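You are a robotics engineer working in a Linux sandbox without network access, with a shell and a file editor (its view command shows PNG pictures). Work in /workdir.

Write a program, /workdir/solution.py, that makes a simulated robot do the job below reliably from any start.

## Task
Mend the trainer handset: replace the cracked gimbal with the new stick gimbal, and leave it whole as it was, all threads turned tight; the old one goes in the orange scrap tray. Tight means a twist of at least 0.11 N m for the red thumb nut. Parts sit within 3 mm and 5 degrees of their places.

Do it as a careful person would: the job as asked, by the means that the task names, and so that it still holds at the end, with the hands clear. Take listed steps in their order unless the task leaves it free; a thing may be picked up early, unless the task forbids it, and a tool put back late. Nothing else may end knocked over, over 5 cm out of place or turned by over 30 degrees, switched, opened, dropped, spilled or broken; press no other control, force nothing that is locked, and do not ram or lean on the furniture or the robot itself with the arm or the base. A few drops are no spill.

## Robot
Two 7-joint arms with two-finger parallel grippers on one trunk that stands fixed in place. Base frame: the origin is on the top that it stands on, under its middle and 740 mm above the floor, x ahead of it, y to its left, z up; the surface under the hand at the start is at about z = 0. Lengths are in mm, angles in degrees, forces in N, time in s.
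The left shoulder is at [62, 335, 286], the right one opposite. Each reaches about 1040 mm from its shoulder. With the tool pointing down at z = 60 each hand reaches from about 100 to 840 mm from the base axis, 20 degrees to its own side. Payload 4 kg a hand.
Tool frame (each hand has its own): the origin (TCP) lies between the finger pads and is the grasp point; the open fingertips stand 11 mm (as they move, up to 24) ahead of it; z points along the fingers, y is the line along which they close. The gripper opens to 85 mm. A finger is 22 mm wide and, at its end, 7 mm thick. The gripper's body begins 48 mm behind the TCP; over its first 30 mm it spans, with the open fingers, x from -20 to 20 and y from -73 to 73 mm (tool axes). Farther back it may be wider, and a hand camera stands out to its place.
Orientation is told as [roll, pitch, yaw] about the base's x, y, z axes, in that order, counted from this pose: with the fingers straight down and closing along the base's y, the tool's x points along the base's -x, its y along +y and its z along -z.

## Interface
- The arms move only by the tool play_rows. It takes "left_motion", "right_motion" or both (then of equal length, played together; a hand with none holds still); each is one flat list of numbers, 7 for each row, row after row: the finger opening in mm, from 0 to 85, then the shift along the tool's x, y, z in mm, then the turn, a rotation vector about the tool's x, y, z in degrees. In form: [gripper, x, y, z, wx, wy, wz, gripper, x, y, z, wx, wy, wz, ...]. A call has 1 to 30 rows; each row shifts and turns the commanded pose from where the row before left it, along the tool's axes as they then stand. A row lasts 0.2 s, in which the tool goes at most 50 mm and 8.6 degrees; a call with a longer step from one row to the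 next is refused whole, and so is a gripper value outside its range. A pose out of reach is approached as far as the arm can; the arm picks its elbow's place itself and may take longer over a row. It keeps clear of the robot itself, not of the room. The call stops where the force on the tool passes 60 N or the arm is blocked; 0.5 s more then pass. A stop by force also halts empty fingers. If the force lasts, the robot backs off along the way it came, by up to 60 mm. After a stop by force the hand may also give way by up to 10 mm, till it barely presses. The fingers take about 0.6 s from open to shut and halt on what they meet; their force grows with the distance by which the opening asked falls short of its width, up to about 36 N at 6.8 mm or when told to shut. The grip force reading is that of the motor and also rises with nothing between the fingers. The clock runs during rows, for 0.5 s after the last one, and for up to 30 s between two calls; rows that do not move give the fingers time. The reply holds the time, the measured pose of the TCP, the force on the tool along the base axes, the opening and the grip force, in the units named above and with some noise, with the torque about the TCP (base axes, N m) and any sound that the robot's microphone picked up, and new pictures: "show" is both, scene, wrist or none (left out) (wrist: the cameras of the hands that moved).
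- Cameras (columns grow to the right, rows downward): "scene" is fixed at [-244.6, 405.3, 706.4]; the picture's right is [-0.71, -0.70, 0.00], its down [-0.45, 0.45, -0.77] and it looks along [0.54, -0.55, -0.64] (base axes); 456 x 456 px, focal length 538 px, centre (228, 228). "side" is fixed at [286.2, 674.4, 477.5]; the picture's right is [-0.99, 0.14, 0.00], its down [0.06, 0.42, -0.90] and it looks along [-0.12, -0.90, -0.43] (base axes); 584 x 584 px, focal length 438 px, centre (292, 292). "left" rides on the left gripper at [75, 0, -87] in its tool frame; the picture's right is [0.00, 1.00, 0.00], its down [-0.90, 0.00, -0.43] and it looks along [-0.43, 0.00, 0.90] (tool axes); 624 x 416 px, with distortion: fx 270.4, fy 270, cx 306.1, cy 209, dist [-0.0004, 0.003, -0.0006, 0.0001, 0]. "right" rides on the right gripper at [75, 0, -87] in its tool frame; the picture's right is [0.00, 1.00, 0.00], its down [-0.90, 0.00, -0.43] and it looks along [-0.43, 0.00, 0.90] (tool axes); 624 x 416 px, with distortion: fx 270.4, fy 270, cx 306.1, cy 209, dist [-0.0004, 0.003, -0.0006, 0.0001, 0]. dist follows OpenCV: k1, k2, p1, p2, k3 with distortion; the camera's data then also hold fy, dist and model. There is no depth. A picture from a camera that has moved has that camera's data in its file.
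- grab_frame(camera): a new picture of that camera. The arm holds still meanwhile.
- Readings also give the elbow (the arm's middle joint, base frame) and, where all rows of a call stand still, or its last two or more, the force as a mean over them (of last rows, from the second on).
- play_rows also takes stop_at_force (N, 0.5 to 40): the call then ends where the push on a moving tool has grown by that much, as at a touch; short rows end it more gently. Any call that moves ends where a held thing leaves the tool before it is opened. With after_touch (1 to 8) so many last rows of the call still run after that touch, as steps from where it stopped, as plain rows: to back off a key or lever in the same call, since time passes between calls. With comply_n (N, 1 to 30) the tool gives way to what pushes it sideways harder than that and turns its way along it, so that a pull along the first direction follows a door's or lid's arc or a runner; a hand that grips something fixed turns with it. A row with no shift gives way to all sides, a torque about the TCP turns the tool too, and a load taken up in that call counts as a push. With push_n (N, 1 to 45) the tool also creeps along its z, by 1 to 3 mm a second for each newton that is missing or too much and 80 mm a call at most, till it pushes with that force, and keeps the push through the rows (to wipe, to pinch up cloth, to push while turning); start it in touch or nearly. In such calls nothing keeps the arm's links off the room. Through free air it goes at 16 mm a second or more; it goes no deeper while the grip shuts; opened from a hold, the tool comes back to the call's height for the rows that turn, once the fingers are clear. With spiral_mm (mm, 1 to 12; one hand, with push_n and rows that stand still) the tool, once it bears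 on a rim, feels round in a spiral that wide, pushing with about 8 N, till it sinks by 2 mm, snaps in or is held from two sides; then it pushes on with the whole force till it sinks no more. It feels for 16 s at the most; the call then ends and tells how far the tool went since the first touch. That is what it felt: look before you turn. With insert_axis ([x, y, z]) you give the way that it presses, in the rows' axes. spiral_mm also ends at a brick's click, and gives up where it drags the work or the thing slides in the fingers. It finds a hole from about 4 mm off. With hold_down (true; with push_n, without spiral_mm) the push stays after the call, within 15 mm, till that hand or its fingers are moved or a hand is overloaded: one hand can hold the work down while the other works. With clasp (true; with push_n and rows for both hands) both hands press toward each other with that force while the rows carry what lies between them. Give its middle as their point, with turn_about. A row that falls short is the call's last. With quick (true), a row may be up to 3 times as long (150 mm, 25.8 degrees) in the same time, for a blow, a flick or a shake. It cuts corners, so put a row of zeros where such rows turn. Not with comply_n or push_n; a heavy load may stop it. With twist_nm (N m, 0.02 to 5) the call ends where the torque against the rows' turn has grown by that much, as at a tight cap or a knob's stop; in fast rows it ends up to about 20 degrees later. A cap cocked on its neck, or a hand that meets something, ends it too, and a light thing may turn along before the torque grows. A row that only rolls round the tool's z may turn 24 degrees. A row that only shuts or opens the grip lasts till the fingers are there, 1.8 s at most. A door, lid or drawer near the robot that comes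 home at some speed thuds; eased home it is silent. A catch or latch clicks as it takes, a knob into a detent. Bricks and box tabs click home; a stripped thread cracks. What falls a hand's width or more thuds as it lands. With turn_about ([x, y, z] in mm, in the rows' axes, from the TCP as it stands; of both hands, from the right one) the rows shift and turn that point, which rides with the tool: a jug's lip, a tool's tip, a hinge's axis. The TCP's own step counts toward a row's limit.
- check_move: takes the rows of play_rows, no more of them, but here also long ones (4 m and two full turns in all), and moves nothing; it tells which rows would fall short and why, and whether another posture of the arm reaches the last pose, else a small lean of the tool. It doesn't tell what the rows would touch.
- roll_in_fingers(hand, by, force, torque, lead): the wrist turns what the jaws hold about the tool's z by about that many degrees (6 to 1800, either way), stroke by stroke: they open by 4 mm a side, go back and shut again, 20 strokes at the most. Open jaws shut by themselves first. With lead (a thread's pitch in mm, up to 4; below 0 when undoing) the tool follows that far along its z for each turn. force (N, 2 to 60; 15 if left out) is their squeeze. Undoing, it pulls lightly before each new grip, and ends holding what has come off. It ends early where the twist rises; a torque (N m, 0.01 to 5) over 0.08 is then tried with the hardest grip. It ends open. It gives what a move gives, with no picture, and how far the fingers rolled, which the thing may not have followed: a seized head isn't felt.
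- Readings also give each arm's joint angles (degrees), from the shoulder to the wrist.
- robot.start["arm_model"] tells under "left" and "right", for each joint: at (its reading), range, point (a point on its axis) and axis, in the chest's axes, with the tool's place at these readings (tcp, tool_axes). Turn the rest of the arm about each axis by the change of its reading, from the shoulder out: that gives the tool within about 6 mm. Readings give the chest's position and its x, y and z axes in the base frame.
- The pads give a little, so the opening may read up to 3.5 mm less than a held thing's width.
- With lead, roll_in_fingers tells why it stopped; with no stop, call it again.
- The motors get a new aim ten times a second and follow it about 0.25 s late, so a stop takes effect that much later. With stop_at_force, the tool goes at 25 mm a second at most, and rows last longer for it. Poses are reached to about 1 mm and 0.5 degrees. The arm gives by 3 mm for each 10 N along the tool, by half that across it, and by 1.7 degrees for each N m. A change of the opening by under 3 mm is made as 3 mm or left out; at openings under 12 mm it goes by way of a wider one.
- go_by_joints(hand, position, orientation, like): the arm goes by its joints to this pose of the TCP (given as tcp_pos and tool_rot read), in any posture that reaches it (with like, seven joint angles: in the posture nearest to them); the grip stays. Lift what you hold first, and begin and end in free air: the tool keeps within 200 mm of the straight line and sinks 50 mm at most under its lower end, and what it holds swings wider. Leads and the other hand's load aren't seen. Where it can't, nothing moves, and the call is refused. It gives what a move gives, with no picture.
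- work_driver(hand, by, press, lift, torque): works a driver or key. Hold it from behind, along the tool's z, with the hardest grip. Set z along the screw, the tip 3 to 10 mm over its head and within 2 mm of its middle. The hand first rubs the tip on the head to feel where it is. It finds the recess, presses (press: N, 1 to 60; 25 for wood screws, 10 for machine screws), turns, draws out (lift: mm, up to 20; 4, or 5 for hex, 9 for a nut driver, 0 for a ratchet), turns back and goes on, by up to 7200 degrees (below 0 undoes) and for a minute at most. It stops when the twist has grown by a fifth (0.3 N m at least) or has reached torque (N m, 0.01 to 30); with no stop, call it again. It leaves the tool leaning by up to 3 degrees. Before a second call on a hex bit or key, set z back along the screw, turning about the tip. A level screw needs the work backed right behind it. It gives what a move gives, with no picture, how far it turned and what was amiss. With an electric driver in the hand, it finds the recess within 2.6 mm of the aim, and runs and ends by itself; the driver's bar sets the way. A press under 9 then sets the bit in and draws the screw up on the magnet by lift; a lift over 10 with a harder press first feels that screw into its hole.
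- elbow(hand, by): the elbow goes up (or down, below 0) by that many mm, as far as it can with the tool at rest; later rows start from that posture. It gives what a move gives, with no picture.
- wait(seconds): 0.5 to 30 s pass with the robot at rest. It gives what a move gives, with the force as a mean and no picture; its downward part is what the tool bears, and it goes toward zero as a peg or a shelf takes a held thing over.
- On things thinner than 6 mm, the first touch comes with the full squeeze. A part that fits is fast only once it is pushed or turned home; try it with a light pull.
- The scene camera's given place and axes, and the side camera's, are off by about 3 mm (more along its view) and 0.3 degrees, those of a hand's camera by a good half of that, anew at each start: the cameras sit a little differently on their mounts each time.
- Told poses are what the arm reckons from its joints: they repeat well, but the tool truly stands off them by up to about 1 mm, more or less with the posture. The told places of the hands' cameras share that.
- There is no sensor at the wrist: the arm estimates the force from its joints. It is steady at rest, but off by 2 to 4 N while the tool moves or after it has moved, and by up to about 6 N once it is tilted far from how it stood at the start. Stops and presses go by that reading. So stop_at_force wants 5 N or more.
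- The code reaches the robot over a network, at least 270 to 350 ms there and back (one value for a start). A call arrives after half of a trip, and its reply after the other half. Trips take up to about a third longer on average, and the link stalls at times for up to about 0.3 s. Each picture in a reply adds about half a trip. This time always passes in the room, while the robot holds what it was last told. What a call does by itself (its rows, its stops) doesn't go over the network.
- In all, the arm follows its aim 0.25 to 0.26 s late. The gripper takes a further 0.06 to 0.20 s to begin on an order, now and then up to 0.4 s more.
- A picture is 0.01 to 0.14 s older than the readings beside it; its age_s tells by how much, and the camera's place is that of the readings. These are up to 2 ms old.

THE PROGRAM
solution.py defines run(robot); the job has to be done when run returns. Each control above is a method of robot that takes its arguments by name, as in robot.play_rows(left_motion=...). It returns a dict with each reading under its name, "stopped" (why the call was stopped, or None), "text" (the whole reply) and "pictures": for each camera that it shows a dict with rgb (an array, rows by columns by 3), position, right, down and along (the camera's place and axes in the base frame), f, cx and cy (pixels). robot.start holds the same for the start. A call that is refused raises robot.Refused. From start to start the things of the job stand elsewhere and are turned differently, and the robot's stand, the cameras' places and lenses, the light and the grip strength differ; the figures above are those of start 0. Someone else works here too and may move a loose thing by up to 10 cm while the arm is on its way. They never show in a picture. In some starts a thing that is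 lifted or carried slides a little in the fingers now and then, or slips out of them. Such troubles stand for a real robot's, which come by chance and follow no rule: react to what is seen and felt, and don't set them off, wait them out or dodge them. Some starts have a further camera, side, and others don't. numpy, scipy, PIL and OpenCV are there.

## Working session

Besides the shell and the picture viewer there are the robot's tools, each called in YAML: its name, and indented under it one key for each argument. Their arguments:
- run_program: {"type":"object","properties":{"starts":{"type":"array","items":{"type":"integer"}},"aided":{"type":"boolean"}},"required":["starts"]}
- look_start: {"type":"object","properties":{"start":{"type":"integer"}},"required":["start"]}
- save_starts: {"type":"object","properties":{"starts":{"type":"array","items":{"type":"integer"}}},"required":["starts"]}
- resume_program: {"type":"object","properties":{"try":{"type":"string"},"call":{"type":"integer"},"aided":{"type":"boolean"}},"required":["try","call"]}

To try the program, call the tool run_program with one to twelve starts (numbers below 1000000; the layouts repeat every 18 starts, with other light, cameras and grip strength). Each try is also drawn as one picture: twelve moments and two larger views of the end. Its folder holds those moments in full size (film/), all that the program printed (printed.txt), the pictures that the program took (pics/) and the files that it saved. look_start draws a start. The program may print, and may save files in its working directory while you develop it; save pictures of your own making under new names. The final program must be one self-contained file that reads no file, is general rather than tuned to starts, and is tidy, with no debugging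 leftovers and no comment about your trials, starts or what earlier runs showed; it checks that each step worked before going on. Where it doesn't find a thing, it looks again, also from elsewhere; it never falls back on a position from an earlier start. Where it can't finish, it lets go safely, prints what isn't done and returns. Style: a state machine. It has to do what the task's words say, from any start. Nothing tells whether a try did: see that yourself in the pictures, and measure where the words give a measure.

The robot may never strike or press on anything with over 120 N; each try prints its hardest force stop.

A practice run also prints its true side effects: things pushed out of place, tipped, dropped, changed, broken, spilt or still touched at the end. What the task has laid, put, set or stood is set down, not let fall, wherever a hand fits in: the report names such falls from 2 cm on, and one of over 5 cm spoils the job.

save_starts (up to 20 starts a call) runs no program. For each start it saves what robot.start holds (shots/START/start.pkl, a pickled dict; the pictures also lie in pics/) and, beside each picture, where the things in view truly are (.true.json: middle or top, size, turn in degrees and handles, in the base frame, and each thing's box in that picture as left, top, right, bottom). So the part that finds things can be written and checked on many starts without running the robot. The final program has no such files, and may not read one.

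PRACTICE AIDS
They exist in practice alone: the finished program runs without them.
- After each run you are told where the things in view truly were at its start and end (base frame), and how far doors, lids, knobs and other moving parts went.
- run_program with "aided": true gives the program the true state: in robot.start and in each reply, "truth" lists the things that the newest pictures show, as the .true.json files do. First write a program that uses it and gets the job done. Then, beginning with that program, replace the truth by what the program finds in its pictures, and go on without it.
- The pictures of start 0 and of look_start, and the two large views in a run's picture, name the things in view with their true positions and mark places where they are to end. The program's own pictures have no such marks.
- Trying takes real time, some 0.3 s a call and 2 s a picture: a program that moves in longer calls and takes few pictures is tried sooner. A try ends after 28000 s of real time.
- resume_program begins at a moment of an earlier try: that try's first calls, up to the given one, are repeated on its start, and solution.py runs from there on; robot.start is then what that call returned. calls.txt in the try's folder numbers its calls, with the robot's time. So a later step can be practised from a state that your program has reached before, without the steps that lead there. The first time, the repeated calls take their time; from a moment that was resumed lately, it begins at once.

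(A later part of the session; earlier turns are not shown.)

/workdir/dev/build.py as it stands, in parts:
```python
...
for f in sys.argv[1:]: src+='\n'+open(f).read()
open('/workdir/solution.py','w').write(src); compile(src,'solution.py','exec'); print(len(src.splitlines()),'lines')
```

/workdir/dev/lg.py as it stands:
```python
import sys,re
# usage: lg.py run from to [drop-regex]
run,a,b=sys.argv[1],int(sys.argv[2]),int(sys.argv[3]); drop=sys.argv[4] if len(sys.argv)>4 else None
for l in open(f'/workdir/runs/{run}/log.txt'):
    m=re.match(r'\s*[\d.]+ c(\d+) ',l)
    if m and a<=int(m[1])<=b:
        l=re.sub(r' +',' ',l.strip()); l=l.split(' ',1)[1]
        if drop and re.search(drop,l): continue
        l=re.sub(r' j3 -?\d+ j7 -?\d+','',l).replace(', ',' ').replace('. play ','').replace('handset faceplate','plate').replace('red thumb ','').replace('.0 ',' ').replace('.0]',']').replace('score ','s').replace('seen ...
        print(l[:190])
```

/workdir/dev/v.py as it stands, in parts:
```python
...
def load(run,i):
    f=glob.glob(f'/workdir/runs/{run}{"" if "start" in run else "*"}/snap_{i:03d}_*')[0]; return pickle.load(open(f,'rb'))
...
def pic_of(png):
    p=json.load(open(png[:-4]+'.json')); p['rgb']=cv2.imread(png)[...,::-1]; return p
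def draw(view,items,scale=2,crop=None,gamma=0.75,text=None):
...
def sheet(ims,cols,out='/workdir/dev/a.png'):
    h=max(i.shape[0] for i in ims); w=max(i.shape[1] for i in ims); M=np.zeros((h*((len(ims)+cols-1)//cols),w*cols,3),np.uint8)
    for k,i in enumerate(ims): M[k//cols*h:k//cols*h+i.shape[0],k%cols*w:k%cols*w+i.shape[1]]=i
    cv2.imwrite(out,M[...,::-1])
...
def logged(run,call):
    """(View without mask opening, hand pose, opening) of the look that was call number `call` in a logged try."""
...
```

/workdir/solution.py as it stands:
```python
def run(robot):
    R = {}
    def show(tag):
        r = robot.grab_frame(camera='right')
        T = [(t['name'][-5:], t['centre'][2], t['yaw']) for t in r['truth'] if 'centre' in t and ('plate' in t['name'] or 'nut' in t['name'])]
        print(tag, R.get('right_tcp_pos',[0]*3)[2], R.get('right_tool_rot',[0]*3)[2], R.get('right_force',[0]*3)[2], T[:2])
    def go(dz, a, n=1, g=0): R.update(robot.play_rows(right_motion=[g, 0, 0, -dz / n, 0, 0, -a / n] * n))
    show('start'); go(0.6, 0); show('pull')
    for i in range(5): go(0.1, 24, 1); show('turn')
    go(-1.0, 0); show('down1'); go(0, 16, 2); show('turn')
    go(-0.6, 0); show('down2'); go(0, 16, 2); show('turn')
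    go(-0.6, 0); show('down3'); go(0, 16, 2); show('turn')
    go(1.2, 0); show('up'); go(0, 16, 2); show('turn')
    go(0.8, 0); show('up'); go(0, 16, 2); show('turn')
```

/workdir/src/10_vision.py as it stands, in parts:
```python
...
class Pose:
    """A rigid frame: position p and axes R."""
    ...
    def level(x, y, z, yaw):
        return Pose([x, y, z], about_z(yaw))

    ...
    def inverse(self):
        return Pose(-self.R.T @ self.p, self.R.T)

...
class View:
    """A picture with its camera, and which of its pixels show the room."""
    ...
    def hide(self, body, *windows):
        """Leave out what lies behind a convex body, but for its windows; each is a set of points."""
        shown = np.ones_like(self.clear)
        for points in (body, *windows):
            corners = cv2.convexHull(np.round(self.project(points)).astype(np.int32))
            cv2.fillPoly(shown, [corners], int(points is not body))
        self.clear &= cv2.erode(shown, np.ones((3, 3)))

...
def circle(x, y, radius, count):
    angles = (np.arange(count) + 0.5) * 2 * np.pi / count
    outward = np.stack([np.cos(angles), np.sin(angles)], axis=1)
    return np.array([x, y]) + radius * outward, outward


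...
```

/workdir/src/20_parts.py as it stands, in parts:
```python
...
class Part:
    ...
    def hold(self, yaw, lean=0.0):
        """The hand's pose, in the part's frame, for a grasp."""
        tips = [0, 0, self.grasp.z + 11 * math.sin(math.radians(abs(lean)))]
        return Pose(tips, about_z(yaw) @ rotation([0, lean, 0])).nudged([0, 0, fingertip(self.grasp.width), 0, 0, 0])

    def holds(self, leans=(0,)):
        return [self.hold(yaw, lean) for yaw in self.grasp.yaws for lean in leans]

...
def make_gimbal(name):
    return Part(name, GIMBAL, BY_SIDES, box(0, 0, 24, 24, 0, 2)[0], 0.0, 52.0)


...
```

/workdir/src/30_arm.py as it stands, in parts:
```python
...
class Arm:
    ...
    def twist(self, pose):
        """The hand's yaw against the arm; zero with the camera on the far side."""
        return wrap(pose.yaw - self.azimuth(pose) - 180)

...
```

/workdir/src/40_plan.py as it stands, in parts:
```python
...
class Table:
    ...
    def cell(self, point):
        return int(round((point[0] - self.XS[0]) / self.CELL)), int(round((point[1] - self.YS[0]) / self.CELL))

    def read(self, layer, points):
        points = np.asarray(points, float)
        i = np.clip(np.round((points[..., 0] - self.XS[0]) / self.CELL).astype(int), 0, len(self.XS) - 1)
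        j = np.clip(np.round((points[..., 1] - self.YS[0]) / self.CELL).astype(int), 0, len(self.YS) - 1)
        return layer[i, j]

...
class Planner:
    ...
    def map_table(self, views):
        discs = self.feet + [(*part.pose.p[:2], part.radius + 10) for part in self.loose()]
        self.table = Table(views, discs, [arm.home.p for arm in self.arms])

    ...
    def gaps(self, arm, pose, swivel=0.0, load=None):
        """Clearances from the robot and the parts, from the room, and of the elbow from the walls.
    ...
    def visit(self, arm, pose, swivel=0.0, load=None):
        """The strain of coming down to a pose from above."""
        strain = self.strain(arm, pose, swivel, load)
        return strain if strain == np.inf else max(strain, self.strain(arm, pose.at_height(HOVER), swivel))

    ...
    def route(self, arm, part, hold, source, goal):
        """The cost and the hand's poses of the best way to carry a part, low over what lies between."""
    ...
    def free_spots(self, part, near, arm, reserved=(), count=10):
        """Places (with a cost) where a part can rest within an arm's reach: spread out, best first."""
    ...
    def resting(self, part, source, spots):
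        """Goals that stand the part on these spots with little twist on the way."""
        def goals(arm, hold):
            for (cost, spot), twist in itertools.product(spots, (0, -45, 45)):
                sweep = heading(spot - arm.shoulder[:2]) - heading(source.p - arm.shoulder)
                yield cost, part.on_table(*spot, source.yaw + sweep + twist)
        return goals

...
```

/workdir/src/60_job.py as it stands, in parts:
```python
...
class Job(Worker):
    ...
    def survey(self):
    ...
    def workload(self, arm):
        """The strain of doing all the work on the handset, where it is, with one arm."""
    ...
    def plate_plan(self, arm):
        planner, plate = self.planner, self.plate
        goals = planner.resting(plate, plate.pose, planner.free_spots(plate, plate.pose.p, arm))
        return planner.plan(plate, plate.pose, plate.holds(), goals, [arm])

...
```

resume_program:
  try: "016_start0"
  call: 71
  aided: true

```text
start 0: the program ran to its end; ended at 231 s after 33 calls; force stops 0; side effects: trainer nut0 is still touched; picture: runs/018_start0/film.png
truly, at the start (base frame, mm): blue handset body middle [265.0, -69.0, 27.0], turned -40.0 degrees; stick gimbal middle [221.0, -49.0, 40.0], turned -40.0 degrees; stick gimbal middle [85.0, 73.0, 26.0], turned 155.0 degrees; handset faceplate middle [257.0, -80.0, 48.0], turned -40.0 degrees; red thumb nut middle [224.0, -118.0, 48.0], turned -40.0 degrees; red thumb nut middle [290.0, -41.0, 48.0], turned -40.0 degrees; cracked gimbal middle [292.0, -110.0, 40.0], turned -40.0 degrees; orange scrap tray top [335.0, -306.0, 4.0], turned 101.0 degrees; leaflet middle [543.0, 10.0, 133.0], turned -91.0 degrees; orange scrap tray middle [335.0, -306.0,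 15.0], turned -79.0 degrees
truly, at the end (base frame, mm): blue handset body middle [265.0, -70.0, 27.0], turned -40.0 degrees; stick gimbal middle [221.0, -50.0, 40.0], turned -40.0 degrees; stick gimbal middle [85.0, 73.0, 26.0], turned 155.0 degrees; handset faceplate middle [256.0, -80.0, 48.0], turned -40.0 degrees; red thumb nut middle [223.0, -119.0, 55.0], turned -179.0 degrees; red thumb nut middle [289.0, -41.0, 48.0], turned -40.0 degrees; cracked gimbal middle [292.0, -111.0, 40.0], turned -40.0 degrees; orange scrap tray top [335.0, -306.0, 4.0], turned 101.0 degrees; orange scrap tray middle [335.0, -306.0, 15.0], turned -79.0 degrees; leaflet middle [543.0, 10.0, 133.0], turned -91.0 degrees
start 0 0 0 [('plate', 48.0, -40.0), ('b nut', 53.0, -12.0)]
pull 73.8 92.0 -0.1 [('plate', 48.0, -40.0), ('b nut', 54.0, -12.0)]
turn 74.0 116.3 -0.8 [('plate', 48.0, -40.0), ('b nut', 54.0, 5.0)]
turn 74.3 140.1 1.1 [('plate', 48.0, -40.0), ('b nut', 54.0, 29.0)]
turn 73.6 164.2 -1.0 [('plate', 48.0, -40.0), ('b nut', 54.0, 53.0)]
turn 74.0 -171.6 -0.7 [('plate', 48.0, -40.0), ('b nut', 54.0, 77.0)]
turn 74.1 -147.8 -1.1 [('plate', 48.0, -40.0), ('b nut', 54.0, 101.0)]
down1 73.0 -147.7 -1.0 [('plate', 48.0, -40.0), ('b nut', 53.0, 101.0)]
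turn 73.2 -131.7 -0.5 [('plate', 48.0, -40.0), ('b nut', 53.0, 117.0)]
down2 72.9 -131.8 2.4 [('plate', 48.0, -40.0), ('b nut', 53.0, 117.0)]
turn 72.9 -115.9 0.6 [('plate', 48.0, -40.0), ('b nut', 53.0, 133.0)]
down3 72.9 -116.0 3.9 [('plate', 48.0, -40.0), ('b nut', 53.0, 133.0)]
turn 72.8 -99.9 5.8 [('plate', 48.0, -40.0), ('b nut', 53.0, 149.0)]
up 72.9 -99.9 1.2 [('plate', 48.0, -40.0), ('b nut', 53.0, 149.0)]
turn 73.2 -83.9 0.5 [('plate', 48.0, -40.0), ('b nut', 53.0, 165.0)]
up 74.3 -83.8 1.0 [('plate', 48.0, -40.0), ('b nut', 54.0, 165.0)]
turn 74.4 -67.9 0.3 [('plate', 48.0, -40.0), ('b nut', 55.0, -179.0)]
```

```bash
cd /workdir && python - <<'E'
s=open('solution.py').read()
s=s[:s.index("    show('start')")]+"""    for i in range(4): go(0, 24, 2); show('turn')
    go(0, 12, 1); show('turn')
    go(0.5, 0); show('pull'); go(0, 12, 1); show('turn')
    go(0.5, 0); show('pull'); go(0, 12, 1); show('turn')
    go(-1.5, 0); show('down'); go(0, 12, 1); show('turn')
    go(0, -6, 1); show('back'); go(0, 12, 1); show('turn'); go(0, 12, 1); show('turn'); go(0, 12, 1); show('turn')
    go(1.0, 0); show('pull'); go(0, 12, 1); show('turn')
"""
open('solution.py','w').write(s)
E
```

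```text
(no output)
```

resume_program:
  try: "016_start0"
  call: 71
  aided: true

```text
start 0: the program ran to its end; ended at 233 s after 34 calls; force stops 0; side effects: trainer nut0 is still touched; picture: runs/019_start0/film.png
truly, at the start (base frame, mm): blue handset body middle [265.0, -69.0, 27.0], turned -40.0 degrees; stick gimbal middle [221.0, -49.0, 40.0], turned -40.0 degrees; stick gimbal middle [85.0, 73.0, 26.0], turned 155.0 degrees; handset faceplate middle [257.0, -80.0, 48.0], turned -40.0 degrees; red thumb nut middle [224.0, -118.0, 48.0], turned -40.0 degrees; red thumb nut middle [290.0, -41.0, 48.0], turned -40.0 degrees; cracked gimbal middle [292.0, -110.0, 40.0], turned -40.0 degrees; orange scrap tray top [335.0, -306.0, 4.0], turned 101.0 degrees; leaflet middle [543.0, 10.0, 133.0], turned -91.0 degrees; orange scrap tray middle [335.0, -306.0, 15.0], turned -79.0 degrees
truly, at the end (base frame, mm): blue handset body middle [264.0, -69.0, 27.0], turned -39.0 degrees; stick gimbal middle [220.0, -50.0, 40.0], turned -39.0 degrees; stick gimbal middle [85.0, 73.0, 26.0], turned 155.0 degrees; handset faceplate middle [256.0, -80.0, 48.0], turned -39.0 degrees; red thumb nut middle [223.0, -119.0, 54.0], turned 134.0 degrees; red thumb nut middle [288.0, -40.0, 48.0], turned -39.0 degrees; cracked gimbal middle [292.0, -109.0, 40.0], turned -39.0 degrees; orange scrap tray top [335.0, -306.0, 4.0], turned 101.0 degrees; orange scrap tray middle [335.0, -306.0, 15.0], turned -79.0 degrees; leaflet middle [543.0, 10.0, 133.0], turned -91.0 degrees
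turn 73.3 116.1 0.1 [('plate', 48.0, -39.0), ('b nut', 54.0, -28.0)]
turn 73.7 140.2 -0.3 [('plate', 48.0, -39.0), ('b nut', 54.0, -3.0)]
turn 72.9 164.5 0.4 [('plate', 48.0, -39.0), ('b nut', 53.0, 21.0)]
turn 72.9 -171.5 0.2 [('plate', 48.0, -39.0), ('b nut', 53.0, 45.0)]
turn 72.8 -159.9 -0.4 [('plate', 48.0, -39.0), ('b nut', 53.0, 56.0)]
pull 73.5 -159.9 -0.5 [('plate', 48.0, -39.0), ('b nut', 54.0, 56.0)]
turn 73.3 -147.9 1.8 [('plate', 48.0, -39.0), ('b nut', 54.0, 68.0)]
pull 73.7 -147.8 1.2 [('plate', 48.0, -39.0), ('b nut', 54.0, 68.0)]
turn 73.8 -135.8 -0.3 [('plate', 48.0, -39.0), ('b nut', 54.0, 80.0)]
down 72.8 -135.8 0.4 [('plate', 48.0, -39.0), ('b nut', 53.0, 80.0)]
turn 72.9 -123.6 0.3 [('plate', 48.0, -39.0), ('b nut', 53.0, 92.0)]
back 72.8 -129.9 0.9 [('plate', 48.0, -39.0), ('b nut', 53.0, 86.0)]
turn 72.9 -117.8 -0.1 [('plate', 48.0, -39.0), ('b nut', 53.0, 98.0)]
turn 73.2 -105.8 0.1 [('plate', 48.0, -39.0), ('b nut', 54.0, 110.0)]
turn 73.0 -93.6 0.0 [('plate', 48.0, -39.0), ('b nut', 53.0, 122.0)]
pull 73.2 -93.8 0.0 [('plate', 48.0, -39.0), ('b nut', 54.0, 122.0)]
turn 73.3 -82.0 -1.0 [('plate', 48.0, -39.0), ('b nut', 54.0, 134.0)]
```

```bash
cd /workdir && python dev/lg.py 016_start1 324 356 'TRUE (stick|crack|nut|red|orange|blue)|look (l|r)|travel|approach|fetch|plan' | cut -c1-150; echo; python dev/lg.py 016_start2 278 292 'TRUE (stick|nut|red|handset|blue)|look (l|r)|approach|fetch|plan' | cut -c1-150;  echo; python dev/lg.py 016_start2 330 624 | grep -B2 -A0 "!! the.*slid" | grep -v "!!" | cut -c1-150
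```

```text
c324 l 5 [12] [355.2 280.6 30.4] [-0.1 0.1 81.7] F [0 -1.5 1] M -0.04 w 31.8
c325 l 1 [355.1 280.7 30.4] [-0.1 0.1 81.7] F [-0.2 -1.1 2] M -0.02 w 11.9
c326 TRUE plate [355 280 10] y-8 t0
c326 fit PLATE <354.7 280.5 -38.2 y-8.4> d [-0.5 -0.2 0.1] [ 0.2 0.4 -0.1] s0.96 v0.76
c326 insert handset <0 0 0 y0.0> 16.00
c326 bring_over handset <0 0 0 y0.0> 20.00
c326 carry <210.5 -29.5 0 y-66.0>
c327 l 3 [355.2 281.2 44.6] [-0.1 0.1 81.7] F [-0.2 -0.4 -1.5] M -0.1 w 11.9
c328 l 20 [210.7 -29.3 110.6] [-0.1 -0.2 24] F [0.7 0.1 0.4] M 0 w 11.9
c328 look_past_load
c329 TRUE plate [210 -29 90] y-66 t0
c329 fit PLATE <210.4 -29.3 41.5 y-66.1> d [ 0.3 -0.3 -0.5] [-0.2 -0.2 0. ] s0.96 v0.75
c329 fit BODY <209.8 -29.6 0 y-65.8> d [-0.1 -0.7 0. ] [0. 0. 0.2] s0.84 v0.35
c330 l 5 [12] [209.2 -29.4 88.1] [-0.1 -0.1 24] F [-0.5 -0.5 0.1] M 0.06 w 11.9
c330 look_past_load
c331 TRUE plate [210 -30 68] y-66 t0
c331 fit PLATE <209.8 -29.6 19.7 y-66.1> d [0.8 0.5 0.2] [-0.1 -0.2 0. ] s0.96 v0.75
c331 !! the faceplate has slid in the fingers
c331 !! the faceplate has slid in the fingers
c331 !! the faceplate has slid in the fingers
c331 recover
c332 l 1 [209.3 -29.5 88.5] [-0.2 -0.1 24] F [-0.4 -0.4 0.1] M 0.06 w 11.9
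c332 park [209.3 -29.5 88.5]
c332 set_down <385 160 -38 y-26.2>
c332 carry <385 160 -38 y-26.2>
c333 l 4 [209.5 -29.9 111.2] [-0.2 -0.1 24] F [-0.7 -0.6 -0.4] M -0.13 w 11.9
c334 l 16 [384.8 159.8 44.7] [-0.1 0.1 63.7] F [-0.6 -0.3 -0.1] M -0.15 w 11.9
c334 lower <385 160 -38 y-26.2>
c335 l 13 [6] [385.7 159.6 32.9] [-0.1 0 63.6] F [-0.3 -0.7 -0.2] M 0.06 w 11.9 STOP stopped in row 11 (left hand): the force on the tool changed by a
c335 lower -> 2.20
c335 release <385 160 -38 y-26.2>
c336 l 1 [384.9 160.3 33.1] [-0.1 0 63.6] F [-0.2 -1.3 0.5] M -0.1 w 31.8
c337 l 4 [385 160.1 54.8] [-0.2 0 63.6] F [0.4 -0.5 -0.4] M -0.2 w 31.8
c338 l 4 [384.8 160.4 151] [-0.3 0 63.6] F [0.2 -1.8 0.7] M -0.17 w 31.8
c339 TRUE plate [386 160 10] y-26 t0
c339 fit PLATE <385.6 160.2 -38 y-26.6> d [0.4 0.5 0. ] [ 0. 0. -0.4] s1.00 v0.98
c339 ===== FIT_PLATE real 984
c339 pick_up faceplate (24.08,left,<0 0 68.7 y90.0>,<209.8 -29.6 0 y-65.8>)
c340 . go_b l 0 [385.8 159.7 149.8] [-0.1 0 63.6] F [-0.7 -1.4 0.7] M -0.13 w 31.8
c341 l 1 [385.8 159.8 149.9] [-0.1 0 63.6] F [-0.7 -1.4 0.8] M -0.13 w 31.8
c342 fit PLATE <385.4 159.9 -38 y-26.6> d [-0. -0.3 0. ] [0. 0. 0.] s0.99 v0.98
c343 l 20 [12] [385.7 160.1 52.9] [-0.1 0 63.6] F [-0.4 -0.8 1.1] M -0.1 w 31.8
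c344 fit PLATE <385.7 159.9 -38 y-26.6> d [0.3 0.1 0. ] [ 0. 0. -0.] s1.00 v0.75
c345 l 1 [12] [385.7 160 52.8] [-0.1 0 63.6] F [-0.3 -0.8 0.8] M -0.11 w 31.8
c346 l 5 [12] [385.7 160 30.4] [-0.1 0 63.6] F [0.3 -1.1 1.7] M -0.07 w 31.8
c347 l 1 [385.6 159.9 30.7] [-0.2 0 63.6] F [0.3 -1 1.6] M -0.05 w 11.9
c348 fit PLATE <385.6 159.9 -38.2 y-26.6> d [-0.2 -0. -0.2] [-0. 0.5 -0.2] s0.97 v0.75
c348 insert handset <0 0 0 y0.0> 16.00
c348 bring_over handset <0 0 0 y0.0> 20.00
c348 carry <209.8 -29.6 0 y-65.8>
c349 l 3 [385.5 160.2 44.9] [-0.1 0 63.6] F [0.2 -0.3 0] M -0.11 w 0 STOP stopped in row 3 (left hand): the held thing left the tool; the commanded po
c349 !! the left hand was stopped: stopped in row 3 (left hand): the held thing left the tool; the commanded pose is now the measured one
c349 !! the left hand was stopped: stopped in row 3 (left hand): the held thing left the tool; the commanded pose is now the measured one
c349 !! the left hand was stopped: stopped in row 3 (left hand): the held thing left the tool; the commanded pose is now the measured one
c349 recover
c350 l 1 [385.5 160.1 44.9] [-0.1 0 63.6] F [0.1 -0.3 0] M -0.12 w 0.0
c351 l 1 [385.5 160.2 44.8] [-0.1 0 63.6] F [0.2 -0.3 0.1] M -0.11 w 11.9
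c352 l 4 [385.6 160 150.1] [-0.2 0 63.6] F [0.6 0.3 0] M -0.14 w 11.9
c352 seek faceplate
c353 . go_b l 0 [440.9 109.9 370.7] [0 0.1 150.1] F [0.6 -0.4 -1.2] M -0.06 w 11.9
c354 TRUE plate [385 160 10] y-26 t0
c354 spot faceplate (.)
c354 spot -> True
c354 ===== FIT_PLATE real 1011
c354 pick_up faceplate (24.09,left,<0 0 68.7 y90.0>,<209.8 -29.6 0 y-65.8>)
c355 . go_b l 0 [385.6 160.2 150] [0.1 0.1 63.4] F [0.5 -1.2 -0.3] M -0.15 w 11.9
c356 l 1 [385.6 160.2 149.9] [0.1 0.1 63.4] F [0.5 -1.2 -0.3] M -0.14 w 31.8

c278 l 3 [173.1 614.6 49.1] [-0.1 -10 -99.6] F [0.4 2.4 -2.1] M -0.12 w 48.0
c279 l 9 [39.6 530.3 79.5] [0.1 -10 -73.1] F [1 1.7 -1.4] M -0.08 w 48.0
c279 look_past_load
c280 fit GIMBAL <38.4 526.4 45 y-73.5> d [ 0.3 0.2 -0.3] [-0.2 -0. 0.1] s0.89 v0.81
c280 fit TRAY <38.7 526.2 0 y-73.7> d [-0. -2. 0.] [ 0. 0. -0.8] s0.48 v0.62
c280 spot scrap tray (.) [ 40.6 526.8 0. ] 140.00
c280 spot -> True
c281 l 3 [12] [40.5 523.7 70.7] [0.1 -10.1 -73.2] F [1 2 0.2] M -0.17 w 48.0
c281 look_past_load
c282 TRUE cracked gimbal [41 521 62] y-73 t0
c282 fit GIMBAL <38.9 519.9 36.5 y-73.3> d [ 0. -0.1 -0.1] [-0.1 0.1 0.4] s0.89 v0.81
c282 fit TRAY <41.2 520.6 0 y-73.1> d [-0.4 -0.2 0. ] [0. 0. 0.] s0.62 v0.60
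c282 spot scrap tray (.) [ 41.6 520.3 0. ] 140.00
c282 spot -> False
c282 !! the scrap tray is not where it was
c282 recover
c283 l 1 [40.4 524 70.9] [0.1 -10 -73.2] F [0.9 2 0.2] M -0.17 w 48.0
c283 park [ 40.4 524. 70.9]
c283 set_down <175 610 -0 y-101.1>
c283 carry <175 610 -0 y-101.1>
c284 l 2 [40.2 523.9 79.2] [0 -10 -73.2] F [0 1.6 -1.7] M -0.13 w 48.0
c285 l 10 [175.6 613.7 48.7] [0 -10 -101.1] F [-0.2 0.7 -1.1] M -0.11 w 48.0
c285 lower <175 610 -0 y-101.1>
c286 l 13 [6] [175.6 614.2 38.7] [0 -9.9 -101] F [0.5 1.1 0.7] M -0.01 w 48 STOP stopped in row 10 (left hand): the force on the tool changed by as mu
c286 lower -> 3.51
c286 release <175 610 -0 y-101.1>
c287 l 1 [175.5 614.2 38.7] [0 -9.9 -101] F [0.5 1.2 -0.1] M -0.01 w 62.0
c288 l 4 [175.4 613.9 60.6] [0 -9.9 -101] F [-0.3 0.9 -1.6] M -0.13 w 62.0
c289 l 3 [176.1 614.1 150.4] [0.1 -9.7 -101] F [0.5 1.3 -1.8] M -0.04 w 62.0
c290 fit GIMBAL <172 611.5 0 y-100.9> d [-0.9 -3.2 0. ] [0. 0. 0.1] s0.93 v1.00
c290 seek scrap tray
c290 travel left <60.2 620 370 y-90.0>
c291 . go_b l 0 [60 619.4 370.1] [-0.1 0.1 -90.2] F [1.1 2.7 -1.1] M -0.18 w 62.0
c292 spot scrap tray (.)
c292 spot -> True
c292 ===== SCRAP_OLD real 894
c292 pick_up cracked gimbal (45.07,left,<-3.8 0 35.2 y0 t10.0>,<39.8 520.6 4 y-73.1>)
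c292 travel left <172.7 615.2 150 y-100.9 t10.0>

c342 TRUE stick gimbal [225 318 94] y-134 t0
c342 fit GIMBAL <225 318.2 67.6 y-43.9 t0.5> d [ 0.3 -1.2 -1. ] [-0.2 0.2 -0. ] s0.86 v0.82
--
c362 TRUE stick gimbal [225 318 87] y-134 t1
c362 fit GIMBAL <221.8 320.4 70.7 y-50.8 t1.7> d [-3.8 -1.2 3.4] [-1.6 -0.7 -6.6] s0.29 v0.81
--
c422 TRUE nut [293 322 87] y-119 t0
c422 fit NUT <293.3 322.1 80.2 y130.4 t2.2> d [-0.2 0.4 0.6] [-0.2 1.1 -0. ] s0.97 v0.78
--
c613 TRUE nut [212 259 75] y-154 t0
c613 fit NUT <212.2 260.2 69.1 y135.5 t4.9> d [ 0.8 -1. 1.1] [-4.5 0.6 -0. ] s0.81 v0.80
```

```bash
cd /workdir && cat > /tmp/t.py <<'E'
exec(open('/workdir/dev/v.py').read())
ims=[]
for c in (280,282):
    v,pose,w=logged('016_start2',c)
    g=make_gimbal('g'); p=pose@g.hold(0,-10).inverse(); print(p.p,p.tilt)
    v.hide(p.at(g.hull)); f=fit([v],TRAY,Pose.level(42,521,0,-73)); print(f.score,f.seen,f.pose.p)
    ims.append(draw(v,[(TRAY,f.pose)],scale=1.2))
sheet(ims,2)
E
python /tmp/t.py; grep -h "fit TRAY" runs/016*/log.txt | sed 's/.*score//' | tr '\n' ';'
```

```text
[ 40.75 526.73  44.32] 0.09848077491934666
0.7083333333333334 0.6 [ 41.6  520.29   0.  ]
[ 41.66 520.07  35.52] 0.14034054471534202
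0.6666666666666666 0.6 [ 41.22 520.64   0.  ]
 1.00 seen 0.65; 1.00 seen 0.65; 1.00 seen 1.00; 1.00 seen 0.57; 1.00 seen 0.60; 1.00 seen 1.00; 0.48 seen 0.62; 0.62 seen 0.60; 0.88 seen 0.62; 0.71 seen 0.60; 0.93 seen 1.00; 1.00 seen 0.65; 1.00 seen 0.65; 0.97 seen 1.00;
```

View /workdir/dev/a.png

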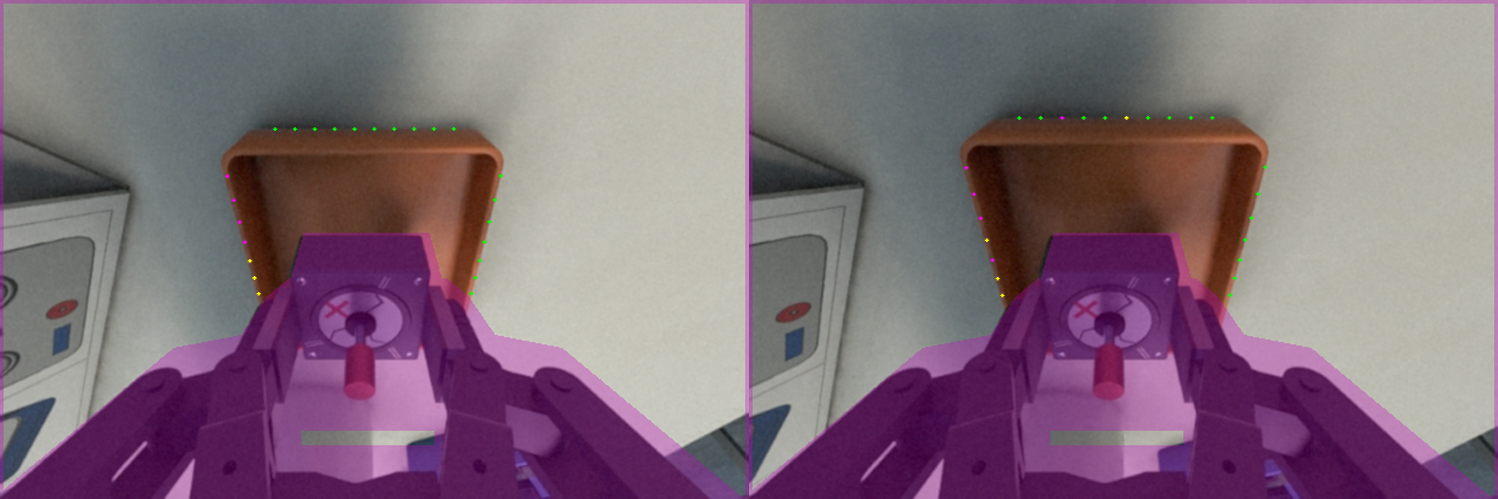

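```bash
cd /workdir && cat dev/t_plan.py; python dev/lg.py 016_start7 0 30 'look|go_b|TRUE' | cut -c1-130 | head -30; ls runs/016_start7/pics | head -30 | tr '\n' ' '
```

```text
exec(open('/workdir/dev/v.py').read())
class Fake:
    def __init__(s,n): s.start=pickle.load(open(f'/workdir/shots/{n}/start.pkl','rb'))
def fp(p): return f'{p.arm.hand[0]} c{p.cost:.0f} lean{p.hold.tilt:.0f} {p.goal.p[:2].round()}' if p else 'NONE'
class Dry(Job):
    def look_round(s):
        s.overviews=[v for v in survey_views(s.n) if 'left' in v.name or 'right' in v.name]; s.planner.map_table(s.overviews)
        for a in s.arms: a.stowed=True
    def more_overviews(s,near): s.out+=f' MORE{len(s.planner.lookouts(near))}'; return iter(())
    def pick_up(s,part,plan):
        s.out+=f' | {part.name[:4]} '+fp(plan); s.held=part; part.put(part.pose)
        for a in s.arms: a.stowed=a is not plan.arm
    def set_down(s,goal): s.held.put(goal)
ims=[]
for n in (list(map(int,sys.argv[1:])) or LAY):
    t0=time.time(); j=Dry(Fake(n)); j.n=n; j.out=str(n); pl=j.planner; H=j.handset
    try:
        j.survey(); j.out+=f' w{np.round([j.workload(a) for a in j.arms])}'
        j.make_room(); j.out+=f' main {j.main.hand} w{j.workload(j.main):.0f} y{wrap(H.pose.yaw-j.origin.yaw):.0f}'
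        for a in j.arms: a.stowed=a is not j.main
        for nut in j.nuts:
            st=j.nut_stroke(nut); j.out+=f' {st.middle:.0f}/{st.half:.0f}'; hold=nut.pose.inverse()@j.at_nut(nut,st.middle); nut.put(nut.pose)
            res=[(*j.plate_plan(j.main).goal.p[:2],j.plate.radius)]
            p=pl.plan(nut,nut.pose,[hold],pl.resting(nut,nut.pose,pl.free_spots(nut,H.pose.p,j.main,res)),[j.main]); j.out+=' '+fp(p); nut.put(p.goal)
        j.lift_plate()
        old,new,tray=j.old,j.new,j.tray
        p=j.fetch(old,lambda seated=True:[old.hold(0), old.hold(180)] if seated and old.seat else old.holds(LEANS),lambda *_:[(0, tray.pose @ Pose.level(0, 0, TRAY_FLOOR, yaw)) for yaw in range(0, 360, 45)],j.arms,j.main); old.put(p.goal,tray)
        p=j.fetch(new,lambda *_:new.holds(),lambda arm,hold:[(0, H.pose @ pocket(1, yaw - hold.yaw)) for yaw in (0, 180)],[j.main],j.main)
    except Setback as e: j.out+=' !! '+str(e)
    print(j.out,'%.0fs'%(time.time()-t0))
    tb=pl.table; im=np.dstack([(tb.room>0)*120+(tb.indoors>0)*50]*3).astype(np.uint8)
    for part,c in zip(pl.parts,((0,0,255),(255,255,255),(255,128,0),(0,0,0),(0,0,0),(0,255,0),(255,0,0),(255,0,0))):
        if part.place: cv2.polylines(im,[cv2.convexHull(np.array([tb.cell(q)[::-1] for q in part.pose.at(part.hull[::2])]))],True,c,1)
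    for d in pl.feet: cv2.circle(im,tb.cell(d)[::-1],9,(255,255,0),1)
    im=np.ascontiguousarray(im[::-1,::-1][30:-30,30:-30]); cv2.putText(im,str(n),(3,14),0,.5,(255,255,0)); ims.append(im)
sheet(ims,5)
c0 ===== SURVEY real 0
c8 spot handset (.,.,.,.)
c8 spot -> True
c8 spot scrap tray (.,.,.,.)
c8 spot -> True
c8 spot new gimbal (.,.,.,.)
c8 spot -> True
c8 ===== MAKE_ROOM real 32
c8 travel right <280 51 370 y-120.0>
c10 travel left <60 -110.1 370 y90.0>
c13 travel right <60 109.9 370 y-90.0>
c16 travel right <311.1 -185.1 370 y-150.0>
c18 travel left <441.1 109.9 370 y150.0>
c21 travel left <350 329.9 370 y180.0>
c23 travel right <500 -330.1 370 y180.0>
c26 travel right <311.1 -475.1 370 y150.0>
c28 recover
c28 ===== MAKE_ROOM real 91
c28 travel right <280 51 370 y-120.0>
c30 travel left <60 -110.1 370 y90.0>
000_left.json 000_left.png 000_right.json 000_right.png 000_scene.json 000_scene.png 000_side.json 000_side.png 003_left.json 003_left.png 005_left.json 005_left.png 008_right.json 008_right.png 010_right.json 010_right.png 013_right.json 013_right.png 017_left.json 017_left.png 021_right.json 021_right.png 024_right.json 024_right.png 028_left.json 028_left.png 030_left.json 030_left.png 034_right.json 034_right.png 
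```

```bash
cd /workdir && cat > /tmp/t.py <<'E'
exec(open('/workdir/dev/v.py').read())
class Fake:
    def __init__(s,n): s.start=pickle.load(open(f'/workdir/shots/{n}/start.pkl','rb'))
j=Job(Fake(7)); fs=[f for f in sorted(glob.glob('/workdir/runs/016_start7/pics/*.png')) if '/000_' not in f][:12]
j.overviews=[View(pic_of(f),85) for f in fs]; pl=j.planner; pl.map_table(j.overviews); j.survey()
print([j.workload(a) for a in j.arms])
for a in j.arms:
    sp=pl.free_spots(j.plate,j.plate.pose.p,a); print(a.hand,[(round(c),s.tolist()) for c,s in sp], j.plate_plan(a))
    print([pl.visit(a,j.plate.pose@h,load=(j.plate,h)) for h in j.plate.holds()],[pl.gaps(a,j.plate.pose@h,load=(j.plate,h)) for h in j.plate.holds()])
tb=pl.table; im=np.dstack([(tb.room>0)*120+(tb.indoors>0)*50]*3).astype(np.uint8)
for part,c in zip(pl.parts,((0,0,255),(255,255,255),(255,128,0),(0,0,0),(0,0,0),(0,255,0),(255,0,0),(255,0,0))):
    if part.place: cv2.polylines(im,[cv2.convexHull(np.array([tb.cell(q)[::-1] for q in part.pose.at(part.hull[::2])]))],True,c,1)
for d in pl.feet: cv2.circle(im,tb.cell(d)[::-1],9,(255,255,0),1)
im=np.ascontiguousarray(im[::-1,::-1]); sheet([im,cv2.resize(cv2.imread('/workdir/runs/016_start7/pics/000_scene.png')[...,::-1],(300,300))],2)
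E
python /tmp/t.py
```

```text
[np.float64(23.56248089273742), np.float64(33.78540734418089)]
left [(46, [415.0, 400.0]), (47, [355.0, 445.0]), (49, [400.0, 445.0]), (50, [460.0, 430.0]), (51, [325.0, 490.0]), (52, [370.0, 490.0]), (54, [445.0, 475.0]), (54, [505.0, 445.0]), (57, [490.0, 490.0]), (58, [550.0, 460.0])] None
[3.099094212548325, 5.900905787451674] [(np.float64(30.741431021713638), np.float64(140.66666666666669), np.float32(175.0)), (np.float64(30.741431021713638), np.float64(140.66666666666669), np.float32(175.0))]
right [(44, [535.0, -290.0]), (46, [520.0, -335.0]), (47, [460.0, -395.0]), (47, [580.0, -290.0]), (48, [505.0, -380.0]), (49, [415.0, -440.0]), (49, [565.0, -335.0]), (50, [370.0, -470.0]), (51, [460.0, -440.0]), (51, [550.0, -380.0])] None
[inf, 0.7431775618654115] [(-inf, 0, 0), (np.float64(30.741431021713638), np.float64(140.66666666666669), np.float32(180.9845))]
```

View /workdir/dev/a.png

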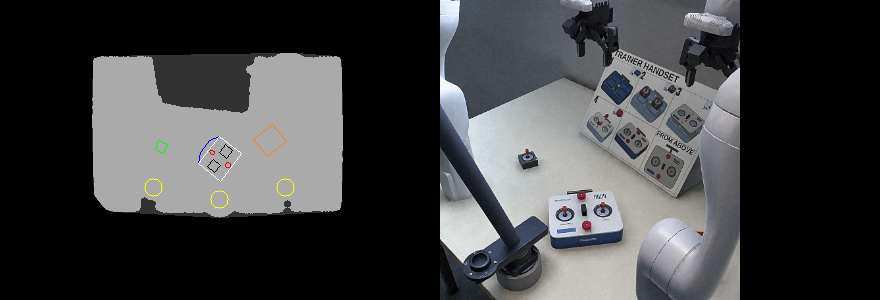

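```bash
cd /workdir && cat >> /tmp/t.py <<'E'
a=j.arms[0]; P=j.plate
for h in P.holds():
  for e,g in list(pl.resting(P,P.pose,pl.free_spots(P,P.pose.p,a))(a,h))[:2]:
    c,way=pl.route(a,P,h,P.pose,g); print(round(h.yaw),g.p,round(g.yaw),pl.visit(a,g@h,0,(P,h)),c); print('   ',[(int(w.p[2]),int(a.twist(w)),round(float(pl.gaps(a,w,load=(P,h))[0]))) for w in way[::2]])
E
python /tmp/t.py | tail -8
```

```text
90 [415. 400. -38.] 39 3.0990942125483247 inf
    [(110, -61, 2), (110, -60, 24), (110, -59, 51), (110, -59, 37), (110, -59, 40), (98, -61, 70), (96, -62, 45), (96, -63, 26), (96, -64, 29), (96, -64, 39), (96, -64, 65), (44, -62, 74)]
90 [415. 400. -38.] -6 5.349095066321973 inf
    [(110, -61, 2), (110, -64, 26), (110, -67, 58), (110, -71, 37), (99, -75, 49), (98, -80, 67), (96, -85, 34), (96, -90, 25), (96, -95, 25), (96, -99, 40), (96, -103, 70), (96, -105, 90)]
-90 [415. 400. -38.] 39 5.900905787451674 inf
    [(110, 118, 2), (110, 119, 24), (110, 120, 51), (110, 120, 37), (110, 120, 40), (98, 118, 70), (96, 117, 45), (96, 116, 26), (96, 115, 29), (96, 115, 39), (96, 115, 65), (44, 117, 74)]
-90 [415. 400. -38.] -6 3.650906641225321 inf
    [(110, 118, 2), (110, 115, 26), (110, 112, 58), (110, 108, 37), (99, 104, 49), (98, 99, 67), (96, 94, 34), (96, 89, 25), (96, 84, 25), (96, 80, 40), (96, 76, 70), (96, 74, 90)]
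```

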